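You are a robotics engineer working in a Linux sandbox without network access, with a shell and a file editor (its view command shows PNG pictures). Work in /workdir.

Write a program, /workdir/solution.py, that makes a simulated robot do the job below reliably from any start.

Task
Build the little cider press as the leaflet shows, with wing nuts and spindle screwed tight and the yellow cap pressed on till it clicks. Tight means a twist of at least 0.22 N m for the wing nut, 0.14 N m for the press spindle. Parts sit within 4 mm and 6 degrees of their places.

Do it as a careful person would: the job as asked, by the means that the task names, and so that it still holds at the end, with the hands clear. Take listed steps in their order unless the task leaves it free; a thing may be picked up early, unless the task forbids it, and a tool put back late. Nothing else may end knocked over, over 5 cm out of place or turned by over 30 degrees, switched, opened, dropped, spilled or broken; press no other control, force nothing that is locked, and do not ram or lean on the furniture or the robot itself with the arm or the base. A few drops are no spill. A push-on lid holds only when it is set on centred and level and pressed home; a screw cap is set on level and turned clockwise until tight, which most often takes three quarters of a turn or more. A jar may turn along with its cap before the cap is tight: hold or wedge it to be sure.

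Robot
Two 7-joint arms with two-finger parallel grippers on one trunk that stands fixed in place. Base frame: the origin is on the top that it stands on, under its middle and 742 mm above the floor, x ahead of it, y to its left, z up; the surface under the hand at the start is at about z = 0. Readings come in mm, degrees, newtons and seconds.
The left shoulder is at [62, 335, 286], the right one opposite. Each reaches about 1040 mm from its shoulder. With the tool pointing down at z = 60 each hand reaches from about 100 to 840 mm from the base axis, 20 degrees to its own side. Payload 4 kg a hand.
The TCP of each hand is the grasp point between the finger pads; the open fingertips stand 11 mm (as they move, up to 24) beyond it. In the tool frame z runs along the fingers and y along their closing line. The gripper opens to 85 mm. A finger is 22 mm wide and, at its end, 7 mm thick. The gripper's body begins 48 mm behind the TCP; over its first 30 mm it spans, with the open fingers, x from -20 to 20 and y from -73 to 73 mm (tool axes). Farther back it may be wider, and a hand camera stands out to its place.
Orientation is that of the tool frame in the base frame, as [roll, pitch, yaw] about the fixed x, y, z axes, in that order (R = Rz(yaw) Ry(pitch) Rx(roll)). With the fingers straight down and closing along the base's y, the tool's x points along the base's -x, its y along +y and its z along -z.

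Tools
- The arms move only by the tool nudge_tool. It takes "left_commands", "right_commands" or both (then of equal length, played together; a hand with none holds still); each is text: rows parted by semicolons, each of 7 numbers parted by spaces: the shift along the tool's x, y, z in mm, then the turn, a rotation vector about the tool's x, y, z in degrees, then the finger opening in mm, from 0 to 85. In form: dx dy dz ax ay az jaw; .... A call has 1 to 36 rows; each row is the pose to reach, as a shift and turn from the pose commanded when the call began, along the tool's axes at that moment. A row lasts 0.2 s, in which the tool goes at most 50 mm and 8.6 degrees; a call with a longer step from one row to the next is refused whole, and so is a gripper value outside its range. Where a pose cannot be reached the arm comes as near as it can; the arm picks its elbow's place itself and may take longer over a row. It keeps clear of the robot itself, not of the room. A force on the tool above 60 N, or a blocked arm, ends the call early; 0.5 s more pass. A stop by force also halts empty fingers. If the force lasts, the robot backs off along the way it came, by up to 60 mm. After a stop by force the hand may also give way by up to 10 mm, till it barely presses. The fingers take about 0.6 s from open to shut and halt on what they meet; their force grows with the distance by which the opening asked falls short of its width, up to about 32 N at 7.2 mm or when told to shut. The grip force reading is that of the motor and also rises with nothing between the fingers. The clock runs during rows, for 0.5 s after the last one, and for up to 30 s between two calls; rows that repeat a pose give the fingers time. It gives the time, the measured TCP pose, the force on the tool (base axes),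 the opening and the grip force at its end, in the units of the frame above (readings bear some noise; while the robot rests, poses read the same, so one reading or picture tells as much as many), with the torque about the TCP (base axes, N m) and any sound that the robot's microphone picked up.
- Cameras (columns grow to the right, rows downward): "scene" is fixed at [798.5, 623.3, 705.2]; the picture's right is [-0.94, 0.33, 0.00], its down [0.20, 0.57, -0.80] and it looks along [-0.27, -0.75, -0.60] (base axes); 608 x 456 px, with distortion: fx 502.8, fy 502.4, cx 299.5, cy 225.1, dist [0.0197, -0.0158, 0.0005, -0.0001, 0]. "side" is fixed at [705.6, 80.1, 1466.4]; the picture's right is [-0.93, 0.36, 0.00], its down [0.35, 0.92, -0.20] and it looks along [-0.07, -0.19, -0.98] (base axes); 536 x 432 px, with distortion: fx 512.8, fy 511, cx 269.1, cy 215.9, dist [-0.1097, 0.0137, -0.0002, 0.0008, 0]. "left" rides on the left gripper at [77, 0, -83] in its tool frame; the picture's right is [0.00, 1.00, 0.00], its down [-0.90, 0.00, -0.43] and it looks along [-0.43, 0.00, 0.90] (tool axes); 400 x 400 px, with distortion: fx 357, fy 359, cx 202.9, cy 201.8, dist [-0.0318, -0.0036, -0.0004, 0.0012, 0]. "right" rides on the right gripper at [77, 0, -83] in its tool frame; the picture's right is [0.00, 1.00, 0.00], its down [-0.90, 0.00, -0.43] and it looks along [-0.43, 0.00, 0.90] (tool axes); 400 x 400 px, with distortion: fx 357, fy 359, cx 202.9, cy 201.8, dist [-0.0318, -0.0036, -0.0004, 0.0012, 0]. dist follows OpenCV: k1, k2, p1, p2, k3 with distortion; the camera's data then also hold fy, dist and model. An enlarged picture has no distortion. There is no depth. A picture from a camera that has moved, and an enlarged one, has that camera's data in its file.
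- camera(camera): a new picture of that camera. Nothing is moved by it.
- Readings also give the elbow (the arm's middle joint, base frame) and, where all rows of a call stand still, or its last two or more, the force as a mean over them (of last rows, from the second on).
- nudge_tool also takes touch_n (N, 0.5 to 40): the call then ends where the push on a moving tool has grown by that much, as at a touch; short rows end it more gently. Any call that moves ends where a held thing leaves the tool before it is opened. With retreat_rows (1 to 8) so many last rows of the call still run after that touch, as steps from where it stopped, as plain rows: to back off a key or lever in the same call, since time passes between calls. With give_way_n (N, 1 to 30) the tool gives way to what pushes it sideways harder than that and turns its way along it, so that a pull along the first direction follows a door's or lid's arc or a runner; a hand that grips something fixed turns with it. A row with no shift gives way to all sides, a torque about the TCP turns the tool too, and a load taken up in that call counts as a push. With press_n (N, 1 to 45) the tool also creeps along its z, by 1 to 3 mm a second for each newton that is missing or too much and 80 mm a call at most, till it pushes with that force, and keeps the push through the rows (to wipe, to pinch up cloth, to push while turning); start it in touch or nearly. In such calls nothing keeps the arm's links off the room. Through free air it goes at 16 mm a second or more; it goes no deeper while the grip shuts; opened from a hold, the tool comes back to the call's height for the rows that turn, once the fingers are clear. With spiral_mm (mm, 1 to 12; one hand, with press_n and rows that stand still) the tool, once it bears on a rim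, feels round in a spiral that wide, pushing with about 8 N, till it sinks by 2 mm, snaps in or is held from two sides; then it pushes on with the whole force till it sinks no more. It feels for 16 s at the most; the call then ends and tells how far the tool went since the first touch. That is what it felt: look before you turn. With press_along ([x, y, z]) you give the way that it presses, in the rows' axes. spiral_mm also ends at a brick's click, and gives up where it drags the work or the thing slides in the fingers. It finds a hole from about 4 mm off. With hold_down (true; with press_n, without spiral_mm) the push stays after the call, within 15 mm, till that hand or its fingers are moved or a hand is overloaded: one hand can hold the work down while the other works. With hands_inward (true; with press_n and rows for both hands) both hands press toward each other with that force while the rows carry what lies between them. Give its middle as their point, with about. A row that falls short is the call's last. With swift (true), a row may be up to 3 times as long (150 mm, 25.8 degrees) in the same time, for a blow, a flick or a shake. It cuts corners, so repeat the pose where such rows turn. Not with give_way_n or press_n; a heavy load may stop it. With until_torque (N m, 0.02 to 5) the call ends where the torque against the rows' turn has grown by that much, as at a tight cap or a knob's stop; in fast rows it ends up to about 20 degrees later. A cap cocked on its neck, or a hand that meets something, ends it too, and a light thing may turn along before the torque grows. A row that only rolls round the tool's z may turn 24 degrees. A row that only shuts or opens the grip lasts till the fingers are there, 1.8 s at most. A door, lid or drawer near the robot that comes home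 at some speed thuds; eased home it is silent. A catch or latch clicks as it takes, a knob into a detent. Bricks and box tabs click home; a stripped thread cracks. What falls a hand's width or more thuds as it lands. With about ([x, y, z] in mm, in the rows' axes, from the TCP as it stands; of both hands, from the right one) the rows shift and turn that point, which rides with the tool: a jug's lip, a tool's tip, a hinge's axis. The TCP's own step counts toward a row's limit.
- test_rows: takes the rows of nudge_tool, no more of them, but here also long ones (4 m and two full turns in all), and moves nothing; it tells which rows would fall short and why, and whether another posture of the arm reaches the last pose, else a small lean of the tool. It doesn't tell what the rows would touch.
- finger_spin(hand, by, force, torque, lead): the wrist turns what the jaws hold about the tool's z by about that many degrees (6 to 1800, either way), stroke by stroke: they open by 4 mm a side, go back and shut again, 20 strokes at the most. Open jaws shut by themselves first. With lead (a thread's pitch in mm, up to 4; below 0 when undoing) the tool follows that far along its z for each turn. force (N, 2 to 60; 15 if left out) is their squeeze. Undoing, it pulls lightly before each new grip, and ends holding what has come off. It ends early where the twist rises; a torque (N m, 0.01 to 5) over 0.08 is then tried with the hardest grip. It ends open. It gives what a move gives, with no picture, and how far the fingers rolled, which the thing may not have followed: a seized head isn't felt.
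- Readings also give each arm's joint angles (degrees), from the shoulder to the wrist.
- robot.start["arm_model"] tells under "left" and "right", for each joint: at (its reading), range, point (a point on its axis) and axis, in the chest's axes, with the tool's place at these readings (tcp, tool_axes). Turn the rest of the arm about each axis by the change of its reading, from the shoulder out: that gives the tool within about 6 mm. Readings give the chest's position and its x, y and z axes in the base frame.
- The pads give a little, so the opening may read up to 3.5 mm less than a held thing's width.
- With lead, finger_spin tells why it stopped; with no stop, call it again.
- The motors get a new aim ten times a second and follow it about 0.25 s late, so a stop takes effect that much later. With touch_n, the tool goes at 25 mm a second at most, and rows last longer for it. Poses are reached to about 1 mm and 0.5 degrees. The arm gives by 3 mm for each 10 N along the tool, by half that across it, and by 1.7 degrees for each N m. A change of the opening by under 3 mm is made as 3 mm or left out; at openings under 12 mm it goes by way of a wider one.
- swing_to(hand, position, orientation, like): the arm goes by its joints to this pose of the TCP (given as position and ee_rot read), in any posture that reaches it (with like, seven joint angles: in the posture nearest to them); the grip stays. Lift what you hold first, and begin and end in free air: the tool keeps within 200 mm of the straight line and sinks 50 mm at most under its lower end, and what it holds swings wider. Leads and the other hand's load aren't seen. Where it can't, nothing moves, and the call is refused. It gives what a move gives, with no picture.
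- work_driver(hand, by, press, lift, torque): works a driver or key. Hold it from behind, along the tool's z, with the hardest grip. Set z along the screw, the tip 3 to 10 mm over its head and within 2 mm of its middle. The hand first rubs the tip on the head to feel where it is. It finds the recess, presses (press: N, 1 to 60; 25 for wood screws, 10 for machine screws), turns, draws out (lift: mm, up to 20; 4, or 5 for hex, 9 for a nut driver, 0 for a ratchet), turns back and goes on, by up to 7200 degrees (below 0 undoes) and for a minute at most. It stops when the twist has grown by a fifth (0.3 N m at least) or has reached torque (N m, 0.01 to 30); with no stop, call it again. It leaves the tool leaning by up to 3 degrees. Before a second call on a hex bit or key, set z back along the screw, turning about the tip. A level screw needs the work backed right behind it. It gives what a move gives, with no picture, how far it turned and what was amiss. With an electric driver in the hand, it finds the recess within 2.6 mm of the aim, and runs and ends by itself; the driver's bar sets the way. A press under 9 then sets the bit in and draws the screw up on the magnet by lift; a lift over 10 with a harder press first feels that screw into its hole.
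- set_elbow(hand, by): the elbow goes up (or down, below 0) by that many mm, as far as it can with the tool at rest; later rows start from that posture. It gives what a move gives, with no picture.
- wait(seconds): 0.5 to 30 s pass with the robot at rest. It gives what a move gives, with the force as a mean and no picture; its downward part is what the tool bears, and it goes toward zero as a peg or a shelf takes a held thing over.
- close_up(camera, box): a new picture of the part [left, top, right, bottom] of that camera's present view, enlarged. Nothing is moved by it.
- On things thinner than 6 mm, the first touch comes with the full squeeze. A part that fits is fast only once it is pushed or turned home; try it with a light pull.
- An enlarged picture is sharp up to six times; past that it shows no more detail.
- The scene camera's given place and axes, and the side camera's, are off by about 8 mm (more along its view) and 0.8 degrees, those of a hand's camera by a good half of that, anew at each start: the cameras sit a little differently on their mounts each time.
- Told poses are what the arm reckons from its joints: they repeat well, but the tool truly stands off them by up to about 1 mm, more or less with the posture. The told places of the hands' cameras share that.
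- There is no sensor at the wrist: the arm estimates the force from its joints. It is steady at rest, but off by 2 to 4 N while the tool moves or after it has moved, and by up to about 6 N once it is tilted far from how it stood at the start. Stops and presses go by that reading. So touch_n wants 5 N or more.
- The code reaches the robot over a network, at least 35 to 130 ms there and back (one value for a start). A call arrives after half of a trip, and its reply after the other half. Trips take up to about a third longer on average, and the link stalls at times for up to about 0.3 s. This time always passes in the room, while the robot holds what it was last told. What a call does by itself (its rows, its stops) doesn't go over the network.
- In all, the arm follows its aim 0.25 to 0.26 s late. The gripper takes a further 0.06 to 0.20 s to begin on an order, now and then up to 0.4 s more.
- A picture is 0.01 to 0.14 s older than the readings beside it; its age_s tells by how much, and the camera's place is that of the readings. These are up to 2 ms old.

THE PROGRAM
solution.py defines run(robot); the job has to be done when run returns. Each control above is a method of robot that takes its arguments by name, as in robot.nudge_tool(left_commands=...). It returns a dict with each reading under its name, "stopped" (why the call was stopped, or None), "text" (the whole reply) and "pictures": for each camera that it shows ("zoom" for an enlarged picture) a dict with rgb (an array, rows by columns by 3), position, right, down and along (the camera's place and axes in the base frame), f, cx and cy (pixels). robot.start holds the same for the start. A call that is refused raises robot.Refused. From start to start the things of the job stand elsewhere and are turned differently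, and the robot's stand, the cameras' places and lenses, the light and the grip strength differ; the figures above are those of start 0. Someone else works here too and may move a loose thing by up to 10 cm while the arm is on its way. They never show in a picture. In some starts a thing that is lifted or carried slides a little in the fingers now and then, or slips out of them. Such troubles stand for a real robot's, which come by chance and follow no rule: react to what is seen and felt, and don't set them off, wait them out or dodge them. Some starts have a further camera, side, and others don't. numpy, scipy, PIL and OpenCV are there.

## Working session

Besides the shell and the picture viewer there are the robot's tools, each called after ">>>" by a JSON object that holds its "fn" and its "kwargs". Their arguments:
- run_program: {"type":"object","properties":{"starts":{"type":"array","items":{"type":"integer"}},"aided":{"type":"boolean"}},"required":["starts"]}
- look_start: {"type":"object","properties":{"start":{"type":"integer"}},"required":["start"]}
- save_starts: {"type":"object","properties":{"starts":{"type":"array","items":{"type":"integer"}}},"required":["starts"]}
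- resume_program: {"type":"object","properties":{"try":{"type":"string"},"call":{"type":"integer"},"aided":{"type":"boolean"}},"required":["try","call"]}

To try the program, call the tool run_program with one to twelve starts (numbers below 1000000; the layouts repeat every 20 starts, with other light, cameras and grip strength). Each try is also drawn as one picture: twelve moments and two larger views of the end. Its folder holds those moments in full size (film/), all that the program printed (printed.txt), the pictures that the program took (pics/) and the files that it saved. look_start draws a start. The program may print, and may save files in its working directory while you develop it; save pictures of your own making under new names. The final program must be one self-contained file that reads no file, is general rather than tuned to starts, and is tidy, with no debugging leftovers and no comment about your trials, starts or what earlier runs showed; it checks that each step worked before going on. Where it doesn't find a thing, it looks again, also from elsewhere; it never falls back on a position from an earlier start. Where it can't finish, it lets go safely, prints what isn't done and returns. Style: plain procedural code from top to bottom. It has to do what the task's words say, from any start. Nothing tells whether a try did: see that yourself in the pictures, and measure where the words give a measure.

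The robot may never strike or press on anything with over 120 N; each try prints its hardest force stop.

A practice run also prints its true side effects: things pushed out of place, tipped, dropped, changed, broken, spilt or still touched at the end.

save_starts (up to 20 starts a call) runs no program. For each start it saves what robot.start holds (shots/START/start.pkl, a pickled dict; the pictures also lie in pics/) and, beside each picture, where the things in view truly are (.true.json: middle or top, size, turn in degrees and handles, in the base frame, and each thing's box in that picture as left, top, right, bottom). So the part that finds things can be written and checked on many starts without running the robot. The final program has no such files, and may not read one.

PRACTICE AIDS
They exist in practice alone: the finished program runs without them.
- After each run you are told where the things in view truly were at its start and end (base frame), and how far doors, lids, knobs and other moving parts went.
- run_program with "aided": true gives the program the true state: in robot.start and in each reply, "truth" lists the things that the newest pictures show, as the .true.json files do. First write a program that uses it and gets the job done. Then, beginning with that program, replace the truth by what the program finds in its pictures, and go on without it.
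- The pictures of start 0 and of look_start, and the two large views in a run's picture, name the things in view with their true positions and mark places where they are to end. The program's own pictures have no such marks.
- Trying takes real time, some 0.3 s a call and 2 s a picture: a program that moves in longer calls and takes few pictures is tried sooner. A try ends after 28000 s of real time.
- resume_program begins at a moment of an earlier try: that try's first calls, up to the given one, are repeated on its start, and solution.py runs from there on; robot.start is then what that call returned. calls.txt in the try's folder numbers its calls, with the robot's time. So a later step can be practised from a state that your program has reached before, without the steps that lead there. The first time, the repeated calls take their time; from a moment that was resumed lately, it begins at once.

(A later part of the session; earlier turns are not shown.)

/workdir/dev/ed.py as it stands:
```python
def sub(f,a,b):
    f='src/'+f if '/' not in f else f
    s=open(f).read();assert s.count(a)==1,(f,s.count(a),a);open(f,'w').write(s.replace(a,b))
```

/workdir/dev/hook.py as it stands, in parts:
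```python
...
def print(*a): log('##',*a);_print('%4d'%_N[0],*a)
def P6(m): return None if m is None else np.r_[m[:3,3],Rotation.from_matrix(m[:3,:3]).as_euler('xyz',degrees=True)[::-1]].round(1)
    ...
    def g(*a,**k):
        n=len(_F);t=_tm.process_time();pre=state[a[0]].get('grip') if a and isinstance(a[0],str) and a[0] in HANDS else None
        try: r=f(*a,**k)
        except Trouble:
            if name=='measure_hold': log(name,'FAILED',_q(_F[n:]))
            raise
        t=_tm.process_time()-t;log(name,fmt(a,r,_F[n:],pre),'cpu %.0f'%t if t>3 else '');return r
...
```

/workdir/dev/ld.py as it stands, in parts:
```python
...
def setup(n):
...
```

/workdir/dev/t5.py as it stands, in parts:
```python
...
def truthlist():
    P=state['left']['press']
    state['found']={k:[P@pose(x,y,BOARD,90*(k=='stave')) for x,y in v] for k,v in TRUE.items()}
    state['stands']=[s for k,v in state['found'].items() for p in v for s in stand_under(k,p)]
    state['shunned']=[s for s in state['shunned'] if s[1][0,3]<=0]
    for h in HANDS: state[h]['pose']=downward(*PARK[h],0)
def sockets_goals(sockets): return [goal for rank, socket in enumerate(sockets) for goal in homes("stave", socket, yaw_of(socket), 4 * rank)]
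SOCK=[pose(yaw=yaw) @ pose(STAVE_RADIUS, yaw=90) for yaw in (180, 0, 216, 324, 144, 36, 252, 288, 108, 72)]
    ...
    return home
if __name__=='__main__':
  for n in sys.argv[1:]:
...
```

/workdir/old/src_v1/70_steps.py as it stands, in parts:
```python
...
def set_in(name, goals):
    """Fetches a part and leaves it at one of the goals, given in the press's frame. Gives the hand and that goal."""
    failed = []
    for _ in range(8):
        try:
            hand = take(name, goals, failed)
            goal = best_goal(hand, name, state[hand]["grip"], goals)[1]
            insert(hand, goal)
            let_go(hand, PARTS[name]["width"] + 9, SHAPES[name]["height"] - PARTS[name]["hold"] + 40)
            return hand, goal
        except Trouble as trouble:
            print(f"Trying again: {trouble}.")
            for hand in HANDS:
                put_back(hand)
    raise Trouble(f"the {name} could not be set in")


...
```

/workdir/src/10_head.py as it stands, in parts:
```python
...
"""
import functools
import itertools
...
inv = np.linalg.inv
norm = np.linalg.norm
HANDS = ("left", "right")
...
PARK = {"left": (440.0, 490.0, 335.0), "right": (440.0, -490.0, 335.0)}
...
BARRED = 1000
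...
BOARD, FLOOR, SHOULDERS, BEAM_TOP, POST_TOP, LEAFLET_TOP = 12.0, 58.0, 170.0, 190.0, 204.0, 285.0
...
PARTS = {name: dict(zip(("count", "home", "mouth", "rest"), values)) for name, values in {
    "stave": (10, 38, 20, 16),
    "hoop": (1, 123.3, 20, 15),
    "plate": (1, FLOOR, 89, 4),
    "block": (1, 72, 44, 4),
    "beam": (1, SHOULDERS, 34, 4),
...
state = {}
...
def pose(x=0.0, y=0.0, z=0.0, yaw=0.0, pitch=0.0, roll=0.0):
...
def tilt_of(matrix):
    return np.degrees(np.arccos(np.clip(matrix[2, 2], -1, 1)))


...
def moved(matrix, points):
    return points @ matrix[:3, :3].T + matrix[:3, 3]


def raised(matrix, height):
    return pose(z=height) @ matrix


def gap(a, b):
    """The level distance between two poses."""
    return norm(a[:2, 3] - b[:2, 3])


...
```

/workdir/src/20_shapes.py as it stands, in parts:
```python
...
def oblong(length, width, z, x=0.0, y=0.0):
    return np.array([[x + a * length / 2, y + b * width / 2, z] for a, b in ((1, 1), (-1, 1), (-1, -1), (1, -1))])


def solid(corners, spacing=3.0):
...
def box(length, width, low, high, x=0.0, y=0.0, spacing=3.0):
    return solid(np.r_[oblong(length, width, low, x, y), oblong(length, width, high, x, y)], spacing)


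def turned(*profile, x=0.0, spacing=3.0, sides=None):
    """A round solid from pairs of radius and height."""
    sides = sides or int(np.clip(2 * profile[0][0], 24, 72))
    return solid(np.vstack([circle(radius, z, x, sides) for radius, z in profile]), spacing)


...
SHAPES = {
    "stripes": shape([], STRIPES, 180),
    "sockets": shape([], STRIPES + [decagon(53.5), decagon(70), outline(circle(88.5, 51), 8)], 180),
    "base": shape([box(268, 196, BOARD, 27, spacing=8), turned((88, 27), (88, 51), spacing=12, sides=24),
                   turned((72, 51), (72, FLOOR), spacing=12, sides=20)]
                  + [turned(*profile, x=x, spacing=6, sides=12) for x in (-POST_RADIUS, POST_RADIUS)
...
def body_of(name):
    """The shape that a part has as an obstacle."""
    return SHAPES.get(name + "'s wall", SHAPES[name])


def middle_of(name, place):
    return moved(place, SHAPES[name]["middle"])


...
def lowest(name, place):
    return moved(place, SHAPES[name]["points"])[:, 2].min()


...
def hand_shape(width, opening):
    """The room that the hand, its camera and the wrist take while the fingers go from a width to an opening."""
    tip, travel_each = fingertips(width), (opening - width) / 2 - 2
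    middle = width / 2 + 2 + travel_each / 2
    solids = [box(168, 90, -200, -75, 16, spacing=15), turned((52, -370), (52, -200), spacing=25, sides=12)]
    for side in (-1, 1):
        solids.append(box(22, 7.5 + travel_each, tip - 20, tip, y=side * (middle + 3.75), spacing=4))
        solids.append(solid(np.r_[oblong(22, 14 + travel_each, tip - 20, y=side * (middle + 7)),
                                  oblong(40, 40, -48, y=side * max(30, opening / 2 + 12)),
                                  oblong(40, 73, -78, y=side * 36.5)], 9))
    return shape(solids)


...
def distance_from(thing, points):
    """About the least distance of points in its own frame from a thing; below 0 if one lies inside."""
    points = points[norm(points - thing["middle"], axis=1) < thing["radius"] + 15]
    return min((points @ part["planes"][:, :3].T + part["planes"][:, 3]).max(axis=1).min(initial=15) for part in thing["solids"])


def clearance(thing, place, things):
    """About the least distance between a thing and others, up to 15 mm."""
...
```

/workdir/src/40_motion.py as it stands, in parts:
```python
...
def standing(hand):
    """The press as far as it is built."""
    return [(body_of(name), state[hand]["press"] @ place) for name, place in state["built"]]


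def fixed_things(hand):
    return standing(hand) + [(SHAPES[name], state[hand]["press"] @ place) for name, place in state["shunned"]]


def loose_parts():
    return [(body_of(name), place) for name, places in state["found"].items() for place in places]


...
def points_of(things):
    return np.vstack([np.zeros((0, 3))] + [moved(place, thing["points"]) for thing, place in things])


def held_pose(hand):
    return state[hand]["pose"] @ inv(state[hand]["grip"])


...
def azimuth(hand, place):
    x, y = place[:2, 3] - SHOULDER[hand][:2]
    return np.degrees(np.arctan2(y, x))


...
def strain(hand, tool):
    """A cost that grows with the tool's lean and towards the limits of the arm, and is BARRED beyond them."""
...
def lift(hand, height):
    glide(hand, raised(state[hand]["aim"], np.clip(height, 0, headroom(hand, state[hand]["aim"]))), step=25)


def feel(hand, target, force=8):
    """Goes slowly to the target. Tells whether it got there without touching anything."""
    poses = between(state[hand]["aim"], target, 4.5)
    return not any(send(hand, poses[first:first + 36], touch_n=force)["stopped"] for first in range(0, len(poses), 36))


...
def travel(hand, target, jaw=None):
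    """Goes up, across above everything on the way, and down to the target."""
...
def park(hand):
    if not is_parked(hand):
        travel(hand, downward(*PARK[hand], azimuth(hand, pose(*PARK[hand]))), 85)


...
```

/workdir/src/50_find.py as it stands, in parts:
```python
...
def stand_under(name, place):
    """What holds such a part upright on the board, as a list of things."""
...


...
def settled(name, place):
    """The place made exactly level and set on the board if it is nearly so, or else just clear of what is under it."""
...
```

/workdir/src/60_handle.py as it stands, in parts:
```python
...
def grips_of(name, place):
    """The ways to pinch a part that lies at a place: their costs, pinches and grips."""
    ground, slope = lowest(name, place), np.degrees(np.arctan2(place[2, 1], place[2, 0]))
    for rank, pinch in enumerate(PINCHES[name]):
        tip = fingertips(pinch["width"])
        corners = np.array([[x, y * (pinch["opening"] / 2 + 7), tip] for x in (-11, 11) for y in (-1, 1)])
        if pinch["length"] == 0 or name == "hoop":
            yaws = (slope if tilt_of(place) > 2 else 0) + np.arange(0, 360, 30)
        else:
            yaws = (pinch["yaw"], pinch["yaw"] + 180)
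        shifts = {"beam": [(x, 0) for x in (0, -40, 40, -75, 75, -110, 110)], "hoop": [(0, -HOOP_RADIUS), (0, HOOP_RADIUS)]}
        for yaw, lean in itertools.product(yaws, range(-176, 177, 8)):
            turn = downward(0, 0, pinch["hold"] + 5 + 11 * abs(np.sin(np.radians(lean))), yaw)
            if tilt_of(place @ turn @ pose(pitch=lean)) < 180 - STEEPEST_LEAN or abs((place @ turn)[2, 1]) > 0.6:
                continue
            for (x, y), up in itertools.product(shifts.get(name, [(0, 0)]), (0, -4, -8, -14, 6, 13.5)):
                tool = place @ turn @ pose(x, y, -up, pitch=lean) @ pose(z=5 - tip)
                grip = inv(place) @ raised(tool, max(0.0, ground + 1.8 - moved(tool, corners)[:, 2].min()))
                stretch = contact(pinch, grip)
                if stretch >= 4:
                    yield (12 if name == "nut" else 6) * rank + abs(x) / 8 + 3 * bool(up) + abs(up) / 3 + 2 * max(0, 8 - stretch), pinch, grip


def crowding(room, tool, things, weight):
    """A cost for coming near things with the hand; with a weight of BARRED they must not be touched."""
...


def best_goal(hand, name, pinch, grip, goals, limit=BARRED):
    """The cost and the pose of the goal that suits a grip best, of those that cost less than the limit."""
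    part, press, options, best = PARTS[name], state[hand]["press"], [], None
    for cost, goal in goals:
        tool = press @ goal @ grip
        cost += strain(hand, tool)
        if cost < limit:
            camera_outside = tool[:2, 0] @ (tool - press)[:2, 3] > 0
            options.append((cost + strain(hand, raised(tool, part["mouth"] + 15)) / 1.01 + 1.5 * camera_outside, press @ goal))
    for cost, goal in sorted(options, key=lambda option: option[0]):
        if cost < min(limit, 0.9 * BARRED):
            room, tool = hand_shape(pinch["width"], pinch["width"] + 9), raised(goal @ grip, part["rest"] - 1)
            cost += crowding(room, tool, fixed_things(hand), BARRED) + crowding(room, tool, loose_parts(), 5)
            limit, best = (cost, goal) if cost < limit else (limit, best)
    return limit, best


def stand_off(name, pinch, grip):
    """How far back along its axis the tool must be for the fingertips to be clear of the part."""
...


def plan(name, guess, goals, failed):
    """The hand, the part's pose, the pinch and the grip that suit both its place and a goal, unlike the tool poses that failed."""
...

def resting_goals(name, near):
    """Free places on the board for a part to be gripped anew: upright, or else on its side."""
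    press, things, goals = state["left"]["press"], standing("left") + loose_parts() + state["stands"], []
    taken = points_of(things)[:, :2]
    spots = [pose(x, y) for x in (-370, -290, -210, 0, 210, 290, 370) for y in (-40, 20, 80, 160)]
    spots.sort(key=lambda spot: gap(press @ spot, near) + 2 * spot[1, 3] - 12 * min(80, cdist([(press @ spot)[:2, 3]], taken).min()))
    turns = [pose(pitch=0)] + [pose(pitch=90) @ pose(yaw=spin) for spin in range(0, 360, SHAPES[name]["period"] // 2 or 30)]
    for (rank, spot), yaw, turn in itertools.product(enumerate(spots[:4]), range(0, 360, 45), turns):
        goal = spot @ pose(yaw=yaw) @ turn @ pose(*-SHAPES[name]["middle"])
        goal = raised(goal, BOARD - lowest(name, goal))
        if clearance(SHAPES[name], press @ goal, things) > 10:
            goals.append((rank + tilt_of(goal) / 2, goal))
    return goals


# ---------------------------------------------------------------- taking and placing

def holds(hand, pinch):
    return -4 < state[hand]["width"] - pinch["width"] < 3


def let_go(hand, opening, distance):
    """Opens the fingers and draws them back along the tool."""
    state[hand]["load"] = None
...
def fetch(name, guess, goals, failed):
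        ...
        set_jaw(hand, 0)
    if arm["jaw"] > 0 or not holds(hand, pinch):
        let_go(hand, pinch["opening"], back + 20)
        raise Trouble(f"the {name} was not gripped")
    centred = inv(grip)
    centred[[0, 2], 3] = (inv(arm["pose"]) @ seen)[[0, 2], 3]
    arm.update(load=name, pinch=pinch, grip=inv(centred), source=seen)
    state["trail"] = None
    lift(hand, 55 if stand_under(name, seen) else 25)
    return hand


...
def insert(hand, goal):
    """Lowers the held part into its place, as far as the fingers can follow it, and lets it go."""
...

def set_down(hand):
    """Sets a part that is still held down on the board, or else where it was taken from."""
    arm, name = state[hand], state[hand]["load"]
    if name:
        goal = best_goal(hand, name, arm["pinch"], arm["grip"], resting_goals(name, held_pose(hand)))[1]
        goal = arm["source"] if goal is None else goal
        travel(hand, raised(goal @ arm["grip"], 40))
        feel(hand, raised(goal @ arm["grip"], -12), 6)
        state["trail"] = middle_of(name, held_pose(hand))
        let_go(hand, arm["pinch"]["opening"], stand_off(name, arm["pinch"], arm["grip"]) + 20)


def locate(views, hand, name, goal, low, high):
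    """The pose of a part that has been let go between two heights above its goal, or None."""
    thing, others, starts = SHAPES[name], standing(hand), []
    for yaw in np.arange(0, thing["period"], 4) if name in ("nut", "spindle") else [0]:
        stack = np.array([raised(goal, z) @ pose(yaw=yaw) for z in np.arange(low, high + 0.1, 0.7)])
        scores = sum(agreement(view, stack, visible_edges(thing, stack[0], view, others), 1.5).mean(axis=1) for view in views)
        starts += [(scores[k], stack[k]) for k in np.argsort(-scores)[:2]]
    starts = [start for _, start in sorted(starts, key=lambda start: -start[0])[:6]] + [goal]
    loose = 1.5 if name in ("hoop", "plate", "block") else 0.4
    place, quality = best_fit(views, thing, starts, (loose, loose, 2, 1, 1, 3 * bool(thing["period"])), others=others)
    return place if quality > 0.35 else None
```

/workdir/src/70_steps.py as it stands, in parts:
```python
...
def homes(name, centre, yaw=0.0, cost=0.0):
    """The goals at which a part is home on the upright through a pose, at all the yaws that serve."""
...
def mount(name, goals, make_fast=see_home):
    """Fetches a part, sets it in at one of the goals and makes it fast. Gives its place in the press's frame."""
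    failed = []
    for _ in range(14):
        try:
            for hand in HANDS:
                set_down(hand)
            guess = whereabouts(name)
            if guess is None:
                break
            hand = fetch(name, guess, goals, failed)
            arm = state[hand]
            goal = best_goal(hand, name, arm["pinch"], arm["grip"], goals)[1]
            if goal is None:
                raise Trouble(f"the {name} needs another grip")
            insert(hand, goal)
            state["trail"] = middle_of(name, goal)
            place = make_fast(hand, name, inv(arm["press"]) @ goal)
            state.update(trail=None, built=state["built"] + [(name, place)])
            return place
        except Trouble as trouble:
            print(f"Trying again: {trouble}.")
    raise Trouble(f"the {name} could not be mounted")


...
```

```bash
cd /workdir && python3 - <<'E'
import sys;sys.path.insert(0,'dev')
from ed import sub
s=open('src/60_handle.py').read()
i=s.index('def resting_goals(');j=s.index('# ---------------------------------------------------------------- taking and placing')
s=s[:i]+'''def resting_goals(name, near):
    """Free places on the board for a part to be gripped anew: upright if it can be, else as nearly so as it can."""
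    press, thing, things = state["left"]["press"], SHAPES[name], standing("left") + loose_parts() + state["stands"]
    taken = moved(inv(press), np.r_[points_of(things), [moved(at, other["middle"]) for other, at in things]])[:, :2]
    spots, goals = np.mgrid[-380:381:20, -70:131:20].reshape(2, -1).T, []
    costs = norm(spots - (inv(press) @ near)[:2, 3], axis=1) / 100 - np.minimum(cdist(spots, taken).min(axis=1), 90) / 6
    spins = range(0, 360, thing["period"] // 2 or 30)
    turns = [np.eye(4), pose(pitch=180)] + [pose(pitch=90) @ pose(yaw=spin) for spin in spins]
    for _ in range(6):
        spot, cost = spots[costs.argmin()], costs.min() + 15
        costs[norm(spots - spot, axis=1) < 70] = np.inf
        for yaw, turn in itertools.product(range(0, 360, 30), turns):
            goal = pose(*spot, 0, yaw) @ turn @ pose(*-thing["middle"])
            goal = raised(goal, BOARD - lowest(name, goal))
            if cdist(moved(goal, thing["points"][::4])[:, :2], taken[norm(taken - spot, axis=1) < thing["radius"] + 12]).min(initial=99) > 12:
                goals.append((cost + tilt_of(goal) / 2, goal))
    return goals


'''+s[j:]
open('src/60_handle.py','w').write(s)
sub('60_handle.py','''        for yaw, lean in itertools.product(yaws, range(-176, 177, 8)):''','''        ups = (0, -4, -8, -14, 6, 13.5) + ((-28, -44) if name == "stave" else ())
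        for yaw, lean in itertools.product(yaws, range(-176, 177, 8)):''')
sub('60_handle.py','(0, -4, -8, -14, 6, 13.5)):\n                tool','ups):\n                tool')
sub('60_handle.py','''            cost += crowding(room, tool, fixed_things(hand), BARRED) + crowding(room, tool, loose_parts(), 5)
''','''            cost += crowding(room, tool, fixed_things(hand), BARRED) + crowding(room, tool, loose_parts(), 5)
            cost += BARRED * (clearance(body_of(name), raised(goal, part["rest"]), loose_parts()) < 2)
''')
sub('60_handle.py','''        goal = best_goal(hand, name, arm["pinch"], arm["grip"], resting_goals(name, held_pose(hand)))[1]
        goal = arm["source"] if goal is None else goal
        travel(hand, raised(goal @ arm["grip"], 40))
        feel(hand, raised(goal @ arm["grip"], -12), 6)
        state["trail"]''','''        goal = best_goal(hand, name, arm["pinch"], arm["grip"], resting_goals(name, held_pose(hand)))[1]
        with contextlib.suppress(Trouble):
            travel(hand, raised((arm["source"] if goal is None else goal) @ arm["grip"], 40))
    if arm["load"]:
        feel(hand, raised(arm["aim"], -15 - lowest(name, held_pose(hand))), 6)
        state["trail"]''')
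sub('10_head.py','import functools','import contextlib\nimport functools')
sub('40_motion.py','''azimuth(hand, pose(*PARK[hand]))), 85)''','''azimuth(hand, pose(*PARK[hand]))), None if state[hand]["load"] else 85)''')
sub('60_handle.py','lift(hand, 55 if stand_under(name, seen) else 25)','lift(hand, 18 + max([7] + [stand["height"] for stand, _ in stand_under(name, seen)]))')
E
cat > dev/t11.py <<'E'
# random dropped poses -> planning coverage.  t11.py run part n
from t5 import *
import ld
COM={'plate':8.4,'nut':7.5,'spindle':58,'cap':8,'block':27}
def stable(name):
    S=SHAPES[name];pts=np.vstack([p['corners'] for p in S['solids']]);com=np.r_[0,0,COM.get(name,S['middle'][2])]
    H=ConvexHull(pts);out=[]
    for eq in np.unique(H.equations.round(3),axis=0):
        n=eq[:3];d=com@n+eq[3];foot=com-d*n
        if (H.equations[:,:3]@foot+H.equations[:,3]).max()<.05:
            on=pts[np.abs(pts@n+eq[3])<.3]
            out.append((Rotation.align_vectors([[0,0,-1]],[n])[0].as_matrix(),-d))
    groups={}
    for R,h in out: groups.setdefault((round(np.degrees(np.arccos(np.clip(R[2,2],-1,1)))/12),round(h/3)),[]).append(R)
    return list(groups.values())
def stage(n,name,rng):
    setup(n);truthlist();c=np.eye(4);order=list(PARTS);k=rng.integers(0,10) if name=='stave' else 10
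    state['found']['stave'].sort(key=lambda p:gap(p,state['left']['press']))
    state['built']+=[('stave',raised(s,38)) for s in SOCK[:k]];state['found']['stave']=state['found']['stave'][k+1:]
    for nm in order[1:order.index(name)]:
        state['found'][nm]=[];state['built']+=[(nm,pose(x,0,PARTS[nm]['home'])) for x in((-108,108) if nm=='nut' else(0,))]
    if name!='stave': state['found'][name].pop(0)
    return sockets_goals(SOCK[k:]) if name=='stave' else homes(name,pose(108*rng.choice([-1,1])) if name=='nut' else c),k
def drop_onto(name,T):
    things=fixed_things('left')+loose_parts()+state['stands'];T=raised(T,230-lowest(name,T))
    while (c:=clearance(body_of(name),T,things))>.3: T=raised(T,-max(.3,c*.9))
    return T
def chain(name,guess,goals):
    failed=[];txt=''
    for step in range(4):
        w=plan(name,guess,goals,failed)
        if w: return txt+'direct(%s w%d lean%.0f up%.0f)'%(w[0][0],w[2]['width'],180-tilt_of(w[1]@w[3]),w[3][2,3]),True
        R=resting_goals(name,guess);w=plan(name,guess,R,failed)
        if not w: return txt+'NOPLAN(%d)'%len(R),False
        failed.append(w[1]@w[3]);guess=settled(name,best_goal(w[0],name,w[2],w[3],resting_goals(name,guess))[1]);txt+='rest%s t%.0f '%(moved(inv(state['left']['press']),middle_of(name,guess))[:2].round().tolist(),tilt_of(guess))
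    return txt+'LOOP',False
if __name__=='__main__':
  rng=np.random.default_rng(1)
  for name in sys.argv[2].split(','):
    G=stable(name);ok=0;N=int(sys.argv[3])
    if name=='stave': G=[g for g in G if abs(g[0][2,2])<.1]
    for i in range(N):
        goals,k=stage(sys.argv[1],name,rng);P=state['left']['press'];g=G[i%len(G)]
        while 1:
            T=np.eye(4);T[:3,:3]=g[rng.integers(len(g))];x=rng.uniform(-60,380) if name in('stave','hoop') else rng.uniform(-380,60)
            T=drop_onto(name,P@pose(x,rng.uniform(-110,200),0,rng.uniform(0,360))@T@pose(*-SHAPES[name]['middle']))
            m=middle_of(name,T);under=np.r_[m[:2],lowest(name,T)-1.5]
            if lowest(name,T)<BOARD+1 or (lowest(name,T)<60 and min(distance_from(o,moved(inv(at),under[None])) for o,at in fixed_things('left')+loose_parts()+state['stands'])<0): break
        t=time.time();txt,good=chain(name,settled(name,T),goals);ok+=good
        if not good or 'rest' in txt or len(sys.argv)>4: print(name,i,'k',k,moved(inv(P),m).round(),'tilt %.0f yaw %.0f'%(tilt_of(T),np.degrees(np.arctan2(*(inv(P)@T)[1::-1,2]))),txt,'%.0fs'%(time.time()-t),flush=True)
    print('==',name,ok,'/',N,flush=True)
E
export OMP_NUM_THREADS=1 OPENBLAS_NUM_THREADS=1; (timeout 560 python3 dev/t11.py 21_0 stave 40 > /tmp/a.txt 2>&1 &  timeout 560 python3 dev/t11.py 21_6 stave 40 > /tmp/b.txt 2>&1; wait); cat /tmp/a.txt /tmp/b.txt
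```

```text
stave 1 k 3 [173.  32.  18.] tilt 90 yaw -68 rest[179.0, -70.0] t90 direct(l w30 lean34 up118) 1s
stave 2 k 0 [  5. 144.  47.] tilt 90 yaw -114 rest[-361.0, 10.0] t90 direct(r w12 lean34 up90) 3s
stave 6 k 4 [-32. 146.  47.] tilt 90 yaw 59 rest[-361.0, 10.0] t90 direct(r w12 lean34 up90) 3s
stave 9 k 7 [309. 115.  33.] tilt 90 yaw 41 rest[379.0, -70.0] t90 rest[379.0, -70.0] t90 rest[379.0, -70.0] t90 rest[379.0, -70.0] t90 LOOP 3s
stave 10 k 2 [102. -76.  42.] tilt 90 yaw -107 NOPLAN(156) 3s
stave 12 k 3 [-26.  41.  73.] tilt 90 yaw 77 rest[-361.0, 10.0] t90 direct(r w12 lean34 up90) 3s
stave 13 k 2 [171. -64.  18.] tilt 90 yaw 77 rest[179.0, -70.0] t90 direct(l w30 lean34 up118) 2s
stave 14 k 7 [ 70. 153.  47.] tilt 90 yaw -135 rest[-361.0, 10.0] t90 direct(l w12 lean50 up120) 2s
stave 15 k 4 [ 55. 153.  38.] tilt 90 yaw -52 rest[-361.0, 10.0] t90 direct(l w30 lean34 up118) 1s
stave 19 k 8 [-51. 146.  38.] tilt 90 yaw -68 rest[-361.0, 10.0] t90 direct(l w30 lean50 up119) 2s
stave 23 k 4 [110.  64.  33.] tilt 90 yaw -47 rest[-361.0, 10.0] t0 direct(l w30 lean0 up117) 1s
stave 25 k 2 [ 62. 173.  38.] tilt 90 yaw 95 rest[-361.0, 10.0] t90 direct(l w30 lean50 up119) 2s
stave 29 k 2 [  9. -24.  64.] tilt 90 yaw -119 rest[-360.0, 10.0] t90 direct(l w30 lean50 up119) 2s
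stave 30 k 5 [ 13. 174.  47.] tilt 90 yaw -123 rest[-361.0, 10.0] t90 direct(l w12 lean50 up120) 2s
stave 32 k 9 [132.  75.  42.] tilt 90 yaw -0 rest[179.0, 30.0] t0 direct(r w30 lean0 up117) 2s
stave 34 k 0 [72. 87. 42.] tilt 90 yaw -52 rest[-361.0, 10.0] t90 direct(r w12 lean34 up90) 1s
stave 35 k 8 [-3. 53. 64.] tilt 90 yaw -75 rest[-361.0, 10.0] t90 direct(l w30 lean50 up119) 2s
stave 36 k 5 [259.  40.  50.] tilt 90 yaw -77 rest[379.0, 30.0] t90 direct(r w12 lean42 up119) 1s
stave 37 k 2 [ 40. -60.  64.] tilt 90 yaw 35 rest[-360.0, 10.0] t90 direct(l w30 lean50 up119) 2s
== stave 38 / 40
stave 4 k 8 [ 6. 39. 73.] tilt 90 yaw -38 rest[-360.0, 10.0] t90 direct(l w12 lean42 up91) 4s
stave 5 k 9 [ 199. -102.   18.] tilt 90 yaw -28 rest[180.0, -70.0] t90 direct(r w30 lean34 up118) 2s
stave 8 k 8 [247. -70.  50.] tilt 90 yaw 135 rest[180.0, -70.0] t90 rest[180.0, -70.0] t90 rest[180.0, -70.0] t90 direct(l w12 lean34 up118) 6s
stave 10 k 2 [102. -76.  42.] tilt 90 yaw -107 NOPLAN(156) 5s
stave 15 k 4 [ 55. 153.  38.] tilt 90 yaw -52 rest[180.0, -70.0] t90 direct(r w30 lean34 up118) 2s
stave 19 k 8 [-51. 146.  38.] tilt 90 yaw -68 rest[180.0, -70.0] t90 direct(r w30 lean34 up118) 2s
stave 20 k 3 [-2. 10. 73.] tilt 90 yaw -58 rest[180.0, -70.0] t90 direct(r w12 lean34 up118) 2s
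stave 28 k 1 [232. -60.  50.] tilt 90 yaw 159 rest[180.0, -70.0] t90 rest[180.0, -70.0] t90 rest[180.0, -70.0] t90 direct(r w12 lean42 up119) 6s
stave 29 k 2 [  9. -24.  64.] tilt 90 yaw -119 rest[180.0, -70.0] t90 direct(r w30 lean42 up119) 2s
stave 31 k 2 [270. -84.  41.] tilt 90 yaw -157 rest[180.0, -70.0] t90 direct(r w30 lean42 up119) 1s
stave 37 k 2 [ 40. -60.  64.] tilt 90 yaw 35 rest[180.0, -70.0] t90 direct(r w30 lean42 up119) 2s
stave 39 k 5 [159. -80.  18.] tilt 90 yaw -85 rest[180.0, -70.0] t90 direct(r w30 lean34 up118) 2s
== stave 39 / 40
```

```bash
cd /workdir && export OMP_NUM_THREADS=1 OPENBLAS_NUM_THREADS=1; (timeout 570 python3 dev/t11.py 21_0 cap,nut,spindle,handle,block,plate,beam,hoop 12 > /tmp/a.txt 2>&1 &  timeout 570 python3 dev/t11.py 21_6 cap,nut,spindle,handle,block,plate,beam,hoop 12 > /tmp/b.txt 2>&1; wait); grep -h "NOPLAN\|LOOP\|==" /tmp/a.txt | cut -c1-150; echo;  grep -h "NOPLAN\|LOOP\|==" /tmp/b.txt | cut -c1-150
```

```text
cap 8 k 10 [-147.   32.   23.] tilt 90 yaw -90 NOPLAN(1008) 9s
== cap 11 / 12
nut 1 k 10 [-369.   99.   22.] tilt 90 yaw 83 NOPLAN(432) 0s
nut 6 k 10 [-348.  -30.   22.] tilt 90 yaw 27 NOPLAN(432) 0s
nut 7 k 10 [-323.    7.   20.] tilt 127 yaw -118 rest[-320.0, -50.0] t90 rest[-320.0, -50.0] t90 rest[-320.0, -50.0] t90 rest[-241.0, -50.0] t90 LOOP 
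nut 10 k 10 [ 48. 130.  22.] tilt 90 yaw -158 NOPLAN(432) 2s
nut 11 k 10 [-117.  174.   22.] tilt 90 yaw -44 NOPLAN(432) 0s
== nut 7 / 12
spindle 11 k 10 [-365.  -52.   60.] tilt 180 yaw -117 rest[-361.0, -50.0] t90 rest[-340.0, -50.0] t90 rest[-300.0, -50.0] t90 rest[-260.0, -50.0] t90 
== spindle 11 / 12
handle 1 k 10 [-258.  -68.   24.] tilt 90 yaw -73 NOPLAN(408) 0s
handle 5 k 10 [-370.  -73.   24.] tilt 90 yaw -140 NOPLAN(408) 0s
handle 9 k 10 [-191.  102.   24.] tilt 90 yaw 146 NOPLAN(432) 0s
== handle 9 / 12
block 1 k 10 [-106.  -74.   47.] tilt 90 yaw 131 NOPLAN(432) 3s
block 3 k 10 [-34. 174.  60.] tilt 180 yaw -119 NOPLAN(432) 4s
block 7 k 10 [-351.  -94.   40.] tilt 180 yaw 76 NOPLAN(432) 4s
block 11 k 10 [-246.  -56.   40.] tilt 180 yaw 175 NOPLAN(432) 5s
== block 8 / 12
plate 2 k 10 [-260.  -21.   36.] tilt 136 yaw 88 rest[-240.0, -50.0] t90 rest[-241.0, -70.0] t90 rest[-240.0, -50.0] t90 rest[-240.0, -50.0] t0 LOOP 2
plate 4 k 10 [-264.  111.   41.] tilt 180 yaw -13 NOPLAN(852) 16s
plate 7 k 10 [-289.   64.   48.] tilt 136 yaw 158 rest[-240.0, -50.0] t90 rest[-241.0, -70.0] t90 rest[-240.0, -50.0] t90 rest[-240.0, -50.0] t0 LOOP 
plate 9 k 10 [-217.   -9.   41.] tilt 180 yaw -102 NOPLAN(864) 18s
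== plate 8 / 12
beam 1 k 10 [-158.  178.   29.] tilt 90 yaw -6 NOPLAN(288) 0s
beam 5 k 10 [-273.  -19.   29.] tilt 90 yaw 75 NOPLAN(264) 0s
beam 9 k 10 [-41. -76.  68.] tilt 90 yaw -109 NOPLAN(300) 0s
== beam 9 / 12
hoop 2 k 10 [243.  -5.  24.] tilt 180 yaw -26 rest[239.0, -10.0] t180 rest[239.0, -10.0] t180 rest[239.0, -10.0] t180 rest[239.0, -10.0] t180 LOOP 57s
== hoop 11 / 12

cap 1 k 10 [-180.  -68.   23.] tilt 90 yaw 3 rest[-240.0, -70.0] t90 rest[-240.0, -70.0] t90 rest[-240.0, -70.0] t90 rest[-240.0, -70.0] t90 LOOP 8s
cap 5 k 10 [-309.  191.   23.] tilt 90 yaw -137 NOPLAN(1008) 0s
cap 8 k 10 [-147.   32.   23.] tilt 90 yaw -90 NOPLAN(1008) 6s
== cap 9 / 12
nut 1 k 10 [-369.   99.   22.] tilt 90 yaw 83 NOPLAN(432) 0s
nut 2 k 10 [-287.  148.   20.] tilt 127 yaw 113 rest[-360.0, -50.0] t90 rest[-360.0, -50.0] t90 rest[-360.0, -70.0] t90 rest[-360.0, -70.0] t90 LOOP 3
nut 4 k 10 [-377.  -29.   23.] tilt 180 yaw 152 rest[-380.0, -50.0] t180 rest[-380.0, -50.0] t180 rest[-380.0, -50.0] t180 rest[-380.0, -50.0] t90 LOO
nut 5 k 10 [-294.  199.   22.] tilt 90 yaw 170 rest[-360.0, -50.0] t90 rest[-360.0, -70.0] t90 rest[-360.0, -70.0] t90 rest[-360.0, -70.0] t90 LOOP 3s
nut 6 k 10 [-348.  -30.   22.] tilt 90 yaw 27 NOPLAN(432) 0s
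nut 9 k 10 [-255.  -13.   23.] tilt 180 yaw 113 rest[-260.0, -50.0] t90 rest[-260.0, -50.0] t90 rest[-260.0, -50.0] t90 rest[-260.0, -50.0] t90 LOOP 4
nut 10 k 10 [ 48. 130.  22.] tilt 90 yaw -158 NOPLAN(432) 2s
nut 11 k 10 [-117.  174.   22.] tilt 90 yaw -44 NOPLAN(432) 0s
== nut 4 / 12
spindle 1 k 10 [-207.  -38.   28.] tilt 90 yaw -75 rest[-240.0, -50.0] t90 rest[-240.0, -50.0] t90 rest[-240.0, -50.0] t90 rest[-240.0, -50.0] t90 LOO
spindle 9 k 10 [-253.  133.   28.] tilt 90 yaw -55 rest[-280.0, -50.0] t90 rest[-320.0, -50.0] t90 rest[-320.0, -50.0] t90 rest[-320.0, -50.0] t90 LOO
spindle 11 k 10 [-365.  -52.   60.] tilt 180 yaw -117 rest[-360.0, -50.0] t90 rest[-340.0, -50.0] t90 rest[-340.0, -50.0] t90 rest[-340.0, -50.0] t90 
== spindle 9 / 12
handle 1 k 10 [-258.  -68.   24.] tilt 90 yaw -73 NOPLAN(408) 0s
handle 5 k 10 [-370.  -73.   24.] tilt 90 yaw -140 NOPLAN(408) 0s
handle 9 k 10 [-191.  102.   24.] tilt 90 yaw 146 NOPLAN(432) 0s
== handle 9 / 12
block 1 k 10 [-106.  -74.   47.] tilt 90 yaw 131 NOPLAN(432) 2s
block 3 k 10 [-34. 174.  60.] tilt 180 yaw -119 NOPLAN(432) 6s
block 7 k 10 [-351.  -94.   40.] tilt 180 yaw 76 NOPLAN(432) 3s
block 8 k 10 [-354.   88.   46.] tilt 90 yaw -163 NOPLAN(432) 2s
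block 9 k 10 [-345.  -26.   32.] tilt 90 yaw 117 rest[-340.0, -50.0] t90 rest[-340.0, -70.0] t90 rest[-340.0, -70.0] t90 rest[-340.0, -70.0] t90 LOOP 
block 11 k 10 [-246.  -56.   40.] tilt 180 yaw 175 NOPLAN(432) 3s
== block 6 / 12
plate 1 k 10 [-270.  -79.   64.] tilt 90 yaw -56 rest[-240.0, -50.0] t90 rest[-240.0, -50.0] t90 rest[-240.0, -50.0] t90 rest[-240.0, -50.0] t90 LOOP 
plate 4 k 10 [-264.  111.   41.] tilt 180 yaw -13 NOPLAN(852) 11s
plate 7 k 10 [-289.   64.   48.] tilt 136 yaw 158 NOPLAN(852) 5s
plate 9 k 10 [-217.   -9.   41.] tilt 180 yaw -102 NOPLAN(864) 13s
plate 10 k 10 [-65.  99.  64.] tilt 90 yaw -78 rest[-240.0, -50.0] t90 rest[-240.0, -50.0] t90 rest[-240.0, -50.0] t90 rest[-240.0, -50.0] t90 LOOP 21
== plate 7 / 12
beam 1 k 10 [-158.  178.   29.] tilt 90 yaw -6 NOPLAN(288) 0s
beam 5 k 10 [-273.  -19.   29.] tilt 90 yaw 75 NOPLAN(264) 0s
beam 9 k 10 [-41. -76.  68.] tilt 90 yaw -109 NOPLAN(300) 0s
== beam 9 / 12
== hoop 12 / 12
```

```bash
cd /workdir && cat > dev/t12.py <<'E'
from t11 import *
rng=np.random.default_rng(0)
goals,k=stage('21_0','block',rng);P=state['left']['press'];name='block'
T=drop_onto(name,P@pose(-300,60,0,20)@pose(pitch=180));print(P6(T))
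G=list(grips_of(name,T));print(len(G))
for c,p,g in sorted(G,key=lambda o:o[0])[:8]:
    t=T@g;room=hand_shape(p['width'],p['opening'])
    print(c,p['width'],P6(g),[round(strain(h,t)) for h in HANDS],clearance(room,t,[(body_of(name),T)]),clearance(room,t,fixed_things('left')),best_goal('left',name,p,g,resting_goals(name,T))[0])
E
python3 dev/t12.py
```

```text
[514.91 154.5   79.54 109.96   0.   180.  ]
336
0.0 40 [  1.22   0.    22.26 180.     4.     0.  ] [3, 8] -4.793794691535297 15.0 96.07524752475247
0.0 40 [  3.65   0.    24.12 180.    12.     0.  ] [4, 13] -5.690070573041723 15.0 98.98295105518854
0.0 40 [  6.     0.    26.27 180.    20.     0.  ] [6, 1000] -6.675348382798713 15.0 104.47349380207076
0.0 40 [  8.24   0.    28.62 180.    28.     0.  ] [8, 1000] -8.287668208650416 13.835000000000012 109.68502807059548
0.0 40 [ 10.32   0.    28.99 180.    36.     0.  ] [1000, 1000] -8.213789808677383 13.835000000000012 63.77351338750721
0.0 40 [ 12.19   0.    29.84 180.    44.     0.  ] [1000, 1000] -7.944504164718065 13.835000000000008 61.523267326732686
0.0 40 [ 13.83   0.    31.15 180.    52.     0.  ] [1000, 1000] -6.7994710987075955 13.835000000000008 59.533168316831684
0.0 40 [-13.83   0.    31.15 180.   -52.     0.  ] [11, 9] -6.799471098707592 3.760475690398735 72.6451874972889
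```

```bash
cd /workdir && python3 - <<'E'
import sys;sys.path.insert(0,'dev')
from ed import sub
sub('60_handle.py','''        ups = (0, -4, -8, -14, 6, 13.5) + ((-28, -44) if name == "stave" else ())
''','')
sub('60_handle.py','ups):\n                tool','(0, -4, -8, -14, -22, -44, 6, 13.5)):\n                tool')
sub('60_handle.py','''    costs = norm(spots - (inv(press) @ near)[:2, 3], axis=1) / 100 - np.minimum(cdist(spots, taken).min(axis=1), 90) / 6
''','''    costs = (norm(spots - (inv(press) @ near)[:2, 3], axis=1) / 50 + np.abs(spots[:, 1] - 50) / 30
             - np.minimum(cdist(spots, taken).min(axis=1), 80) / 6)
''')
s=open('src/60_handle.py').read()
i=s.index('def set_down(');j=s.index('def locate(')
s=s[:i]+'''def resting_place(hand, goals):
    """Where to set the held part down, if possible so that the next grip can take it to one of the goals."""
    arm, name = state[hand], state[hand]["load"]
    rests, places = resting_goals(name, held_pose(hand)), []
    while len(places) < 10:
        place = best_goal(hand, name, arm["pinch"], arm["grip"], rests)[1]
        if place is None:
            break
        if not goals or plan(name, place, goals, []):
            return place
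        places.append(place)
        tried = inv(arm["press"]) @ place
        rests = [(cost + 3 * (gap(rest, tried) < 60), rest) for cost, rest in rests if not np.allclose(rest, tried)]
    return (places + [arm["source"]])[0]


def set_down(hand, goals=()):
    """Sets a part that is still held down on the board, or else on what is under it."""
    arm, name = state[hand], state[hand]["load"]
    if name:
        with contextlib.suppress(Trouble):
            travel(hand, raised(resting_place(hand, goals) @ arm["grip"], 30))
    if arm["load"]:
        feel(hand, raised(arm["aim"], -15 - lowest(name, held_pose(hand))), 6)
        state["trail"] = middle_of(name, held_pose(hand))
        let_go(hand, arm["pinch"]["opening"], stand_off(name, arm["pinch"], arm["grip"]) + 20)


'''+s[j:]
open('src/60_handle.py','w').write(s)
sub('70_steps.py','                set_down(hand)\n','                set_down(hand, goals)\n')
sub('dev/t11.py',"guess=settled(name,best_goal(w[0],name,w[2],w[3],resting_goals(name,guess))[1]);","state[w[0]].update(load=name,pinch=w[2],grip=w[3],source=w[1],pose=w[1]@w[3]);guess=settled(name,resting_place(w[0],goals));state[w[0]]['load']=None;")
E
export OMP_NUM_THREADS=1 OPENBLAS_NUM_THREADS=1; (timeout 570 python3 dev/t11.py 21_0 cap,nut,spindle,block,stave 16 > /tmp/a.txt 2>&1 &  timeout 570 python3 dev/t11.py 21_6 cap,nut,spindle,block,stave 16 > /tmp/b.txt 2>&1; wait); grep -h "NOPLAN\|LOOP\|==\|Error" /tmp/a.txt | cut -c1-170; echo;  grep -h "NOPLAN\|LOOP\|==\|Error" /tmp/b.txt | cut -c1-170
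```

```text
cap 8 k 10 [-147.   32.   23.] tilt 90 yaw -90 NOPLAN(1008) 10s
== cap 15 / 16
nut 1 k 10 [-272.  128.   22.] tilt 90 yaw 9 NOPLAN(398) 0s
nut 6 k 10 [-294.  199.   22.] tilt 90 yaw 20 NOPLAN(398) 0s
nut 10 k 10 [-255.  -13.   22.] tilt 90 yaw -135 NOPLAN(398) 0s
nut 11 k 10 [ 48. 130.  22.] tilt 90 yaw -143 NOPLAN(432) 0s
== nut 12 / 16
== spindle 16 / 16
block 3 k 10 [-371.  -85.   40.] tilt 180 yaw 78 rest[-360.0, -30.0] t180 rest[-361.0, -30.0] t90 rest[-340.0, -30.0] t90 rest[-361.0, -30.0] t0 LOOP 16s
block 5 k 10 [-106.  -74.   47.] tilt 90 yaw 131 NOPLAN(432) 5s
block 7 k 10 [-34. 174.  60.] tilt 180 yaw -119 rest[299.0, -10.0] t90 rest[319.0, -10.0] t90 rest[319.0, -10.0] t90 rest[319.0, -10.0] t90 LOOP 11s
block 9 k 10 [-123.  -90.   47.] tilt 90 yaw -71 NOPLAN(360) 4s
block 13 k 10 [-260.   69.   46.] tilt 90 yaw 20 rest[-300.0, -30.0] t90 rest[-320.0, -30.0] t90 rest[-340.0, -30.0] t90 rest[-361.0, -30.0] t0 LOOP 10s
block 15 k 10 [-293.  -35.   40.] tilt 180 yaw 178 rest[-300.0, -30.0] t180 rest[-300.0, -30.0] t180 rest[-301.0, -30.0] t90 rest[-300.0, -30.0] t90 LOOP 21s
== block 10 / 16
== stave 16 / 16

cap 5 k 10 [-309.  191.   23.] tilt 90 yaw -137 NOPLAN(1008) 0s
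cap 8 k 10 [-147.   32.   23.] tilt 90 yaw -90 NOPLAN(1008) 5s
== cap 14 / 16
nut 1 k 10 [-272.  128.   22.] tilt 90 yaw 9 NOPLAN(398) 0s
nut 6 k 10 [-294.  199.   22.] tilt 90 yaw 20 NOPLAN(398) 0s
nut 10 k 10 [-255.  -13.   22.] tilt 90 yaw -135 NOPLAN(398) 0s
nut 11 k 10 [ 48. 130.  22.] tilt 90 yaw -143 NOPLAN(432) 0s
nut 14 k 10 [-250.  128.   23.] tilt 180 yaw -171 rest[-220.0, -30.0] t180 rest[-220.0, -30.0] t180 rest[-220.0, -30.0] t180 rest[-160.0, 50.0] t90 LOOP 13s
== nut 11 / 16
== spindle 16 / 16
block 5 k 10 [-106.  -74.   47.] tilt 90 yaw 131 NOPLAN(432) 3s
block 9 k 10 [-123.  -90.   47.] tilt 90 yaw -71 NOPLAN(360) 3s
block 13 k 10 [-260.   69.   46.] tilt 90 yaw 20 rest[-300.0, -30.0] t90 rest[-300.0, -30.0] t90 rest[-300.0, -30.0] t90 rest[-320.0, -30.0] t0 LOOP 8s
block 15 k 10 [-293.  -35.   40.] tilt 180 yaw 178 rest[-300.0, -30.0] t180 rest[-300.0, -30.0] t180 rest[-300.0, -30.0] t180 rest[-380.0, -30.0] t90 LOOP 17s
== block 12 / 16
stave 8 k 5 [237. 113.  42.] tilt 90 yaw 27 rest[237.0, 113.0] t90 rest[237.0, 113.0] t90 rest[237.0, 113.0] t90 rest[237.0, 113.0] t90 LOOP 9s
== stave 15 / 16
```

```bash
cd /workdir && python3 - <<'E'
import sys;sys.path.insert(0,'dev')
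from ed import sub
sub('20_shapes.py','''    middle = width / 2 + 2 + travel_each / 2
    solids = [box(168, 90, -200, -75, 16, spacing=15), turned((52, -370), (52, -200), spacing=25, sides=12)]
''','''    middle, knuckle = width / 2 + 2 + travel_each / 2, max(30, opening / 2 + 12)
    solids = [solid(np.r_[oblong(40, 2 * knuckle + 40, -48), oblong(40, 146, -78)], 9),
              box(168, 90, -200, -75, 16, spacing=15), turned((52, -370), (52, -200), spacing=25, sides=12)]
''')
sub('20_shapes.py','''                                  oblong(40, 40, -48, y=side * max(30, opening / 2 + 12)),
                                  oblong(40, 73, -78, y=side * 36.5)], 9))''','''                                  oblong(40, 40, -48, y=side * knuckle)], 9))''')
sub('60_handle.py','(inv(press) @ near)[:2, 3], axis=1)','middle_of(name, inv(press) @ near)[:2], axis=1)')
sub('60_handle.py','    for _ in range(6):\n        spot, cost','    for _ in range(8):\n        spot, cost')
E
export OMP_NUM_THREADS=1 OPENBLAS_NUM_THREADS=1; (timeout 570 python3 dev/t11.py 21_0 block 16 > /tmp/a.txt 2>&1; timeout 300 python3 dev/t5.py 21_0 > /tmp/c.txt 2>&1 )&  timeout 570 python3 dev/t11.py 21_6 block,stave 16 > /tmp/b.txt 2>&1; wait; grep -h "NOPLAN\|LOOP\|==\|Error" /tmp/a.txt | cut -c1-170; echo;  grep -h "NOPLAN\|LOOP\|==\|Error" /tmp/b.txt | cut -c1-170; cut -c1-170 /tmp/c.txt
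```

```text
block 0 k 10 [-180.  -68.   46.] tilt 90 yaw -35 rest[-221.0, -30.0] t90 rest[-221.0, -30.0] t90 rest[-221.0, -30.0] t90 rest[-221.0, -30.0] t90 LOOP 13s
block 1 k 10 [-290.  -29.   32.] tilt 90 yaw -180 rest[-300.0, -30.0] t90 rest[-300.0, -30.0] t90 rest[-301.0, -30.0] t90 rest[-300.0, -30.0] t90 LOOP 11s
block 3 k 10 [-156.   48.   40.] tilt 180 yaw -89 rest[-380.0, -30.0] t90 rest[-380.0, -30.0] t90 rest[-380.0, -30.0] t90 rest[-380.0, -30.0] t90 LOOP 14s
block 4 k 10 [ -4. 157.  66.] tilt 90 yaw 136 rest[219.0, -10.0] t90 rest[219.0, -10.0] t90 rest[219.0, -10.0] t90 rest[219.0, -10.0] t90 LOOP 7s
block 5 k 10 [-172.  -25.   32.] tilt 90 yaw -87 NOPLAN(433) 6s
block 7 k 10 [ 24. 146.  60.] tilt 180 yaw -41 rest[219.0, -10.0] t180 rest[219.0, -10.0] t180 rest[219.0, -10.0] t180 rest[219.0, -10.0] t180 LOOP 15s
block 9 k 10 [-301.   13.   32.] tilt 90 yaw -88 rest[-300.0, -30.0] t90 rest[-300.0, -30.0] t90 rest[-301.0, -30.0] t90 rest[-300.0, -30.0] t90 LOOP 10s
block 11 k 10 [-323.    7.   40.] tilt 180 yaw 152 rest[-180.0, 10.0] t90 rest[-220.0, -30.0] t90 rest[-220.0, -30.0] t90 rest[-301.0, -30.0] t0 LOOP 14s
block 15 k 10 [-244.   13.   40.] tilt 180 yaw -21 rest[-380.0, -30.0] t90 rest[-380.0, -30.0] t90 rest[-380.0, -30.0] t90 rest[-380.0, -30.0] t90 LOOP 15s
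== block 7 / 16

block 0 k 10 [-180.  -68.   46.] tilt 90 yaw -35 rest[-220.0, -30.0] t90 rest[-220.0, -30.0] t90 rest[-220.0, -30.0] t90 rest[-220.0, -30.0] t90 LOOP 12s
block 3 k 10 [-156.   48.   40.] tilt 180 yaw -89 rest[-380.0, -30.0] t90 rest[-380.0, -30.0] t90 rest[-380.0, -30.0] t90 rest[-380.0, -30.0] t90 LOOP 10s
block 5 k 10 [-172.  -25.   32.] tilt 90 yaw -87 NOPLAN(433) 2s
block 9 k 10 [-301.   13.   32.] tilt 90 yaw -88 rest[-300.0, -30.0] t90 rest[-300.0, -30.0] t90 rest[-300.0, -30.0] t90 rest[-300.0, -30.0] t0 LOOP 7s
block 12 k 10 [-332.  -47.   46.] tilt 90 yaw 102 rest[-340.0, -30.0] t90 rest[-340.0, -30.0] t90 rest[-340.0, -30.0] t90 rest[-340.0, -30.0] t90 LOOP 9s
block 15 k 10 [-244.   13.   40.] tilt 180 yaw -21 rest[-220.0, -30.0] t180 rest[-380.0, -30.0] t90 rest[-380.0, -30.0] t90 rest[-380.0, -30.0] t90 LOOP 13s
== block 10 / 16
stave 5 k 8 [-51. 146.  38.] tilt 90 yaw -68 NOPLAN(192) 3s
== stave 15 / 16
stave right w 30 46 grip [ -0.   0. 117. -90.   0. 180.] ct 17 home [-60.   0.  38. -90.] cost 1.5 depth -3.0 ang [ -0.  53. -89.] [-0. 54. 57.] 0.1s
stave right w 30 46 grip [  0.  -0. 117. -90.   0. 180.] ct 16 home [ 60.   0.  38. -90.] cost 0.1 depth -3.0 ang [ -0.  61. -89.] [-0. 49. 72.] 0.1s
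stave right w 30 46 grip [ -0.   0. 117. -90.   0. 180.] ct 16 home [-49. -35.  38. 126.] cost 3.9 depth 13.5 ang [ -0.  53. -83.] [ -0.  51. -88.] 0.1s
stave right w 30 46 grip [  0.   0. 117. -90.   0. 180.] ct 17 home [  49.  -35.   38. -126.] cost 2.5 depth 13.5 ang [ -0.  61. -84.] [-0. 47. 32.] 0.1s
stave right w 30 46 grip [ -0.   0. 117. -90.   0. 180.] ct 17 home [ -49.   35.   38. -126.] cost 4.0 depth 13.5 ang [ -0.  54. -78.] [-0. 56. 25.] 0.1s
stave right w 30 46 grip [  0.   0. 117. -90.   0. 180.] ct 16 home [ 49.  35.  38. 126.] cost 4.2 depth 13.5 ang [ -0.  62. -80.] [ -0.  53. -72.] 0.1s
stave right w 30 46 grip [  0.   0. 117. -90.   0. 180.] ct 17 home [-19. -57.  38. 162.] cost 2.5 depth 13.5 ang [ -0.  55. -73.] [ -0.  48. -50.] 0.1s
stave right w 30 46 grip [  0.  -0. 117. -90.   0. 180.] ct 16 home [  19.  -57.   38. -162.] cost 2.5 depth 13.5 ang [ -0.  64. -75.] [-0. 47. -9.] 0.1s
stave right w 30 46 grip [  0.   0. 117. -90.   0. 180.] ct 17 home [ -19.   57.   38. -162.] cost 4.0 depth 13.5 ang [ -0.  57. -69.] [-0. 57. -7.] 0.1s
stave right w 30 46 grip [  0.   0. 117. -90.   0. 180.] ct 16 home [ 19.  57.  38. 162.] cost 4.0 depth 13.5 ang [ -0.  65. -71.] [ -0.  55. -39.] 0.1s
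hoop right w 15 40 grip [-32.  56.  35.  30.   0. 180.] ct 19 home [  0.   0. 123.  30.] cost 1.3 depth 10.0 ang [ -0.  33. -51.] [ -0.  57. -60.] 0.6s
plate right w 16 44 grip [  0.   0.  60. 180.   0. 180.] ct 18 home [   0.    0.   58. -120.] cost 0.0 depth -3.0 ang [-0. 51. 40.] [ -0.  45. -56.] 0.3s
block left w 40 64 grip [  0.   0.  57.   0.   0. 180.] ct 28 home [ 0. -0. 72. -0.] cost 3.8 depth -3.0 ang [ -0.  28. -71.] [ -0.  69. -39.] 0.1s
beam right w 34 60 grip [  0.   0.  26. 180.   0. 180.] ct 26 home [  0.   0. 170.  -0.] cost 0.0 depth -3.0 ang [-0. 52. 71.] [-0. 58. 64.] 0.3s
nut left w 20 44 grip [  0.  -0.  27.   0.   0. 180.] ct 8 home [-108.    0.  190.   60.] cost 0.5 depth -1.0 ang [ -0.  52. -69.] [-0. 71. 13.] 0.1s
nut left w 20 44 grip [ -5.   0.  29.   0. -16. 180.] ct 6 home [108.  -0. 190.  30.] cost 13.3 depth -1.0 ang [ -22.   47. -101.] [-1. 64. -5.] 0.2s
spindle left w 32 58 grip [ -0.   0.  83.   0.   0. 180.] ct 12 home [  0.  -0. 134.   2.] cost 3.3 depth -2.5 ang [ -0.  63. -63.] [ -0.  82. -37.] 0.2s
handle right w 24 50 grip [  0.   0.  27. 180.   0. 180.] ct 23 home [  0.   0. 206.  -0.] cost 1.2 depth -1.0 ang [-0. 61. 45.] [-0. 64. 64.] 0.1s
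cap left w 22 48 grip [ -0.   0.  26.  30.   0. 180.] ct 11 home [  0.  -0. 220.  -0.] cost 4.1 depth -0.5 ang [ -0.  36. -49.] [-0. 87. -9.] 0.3s
```

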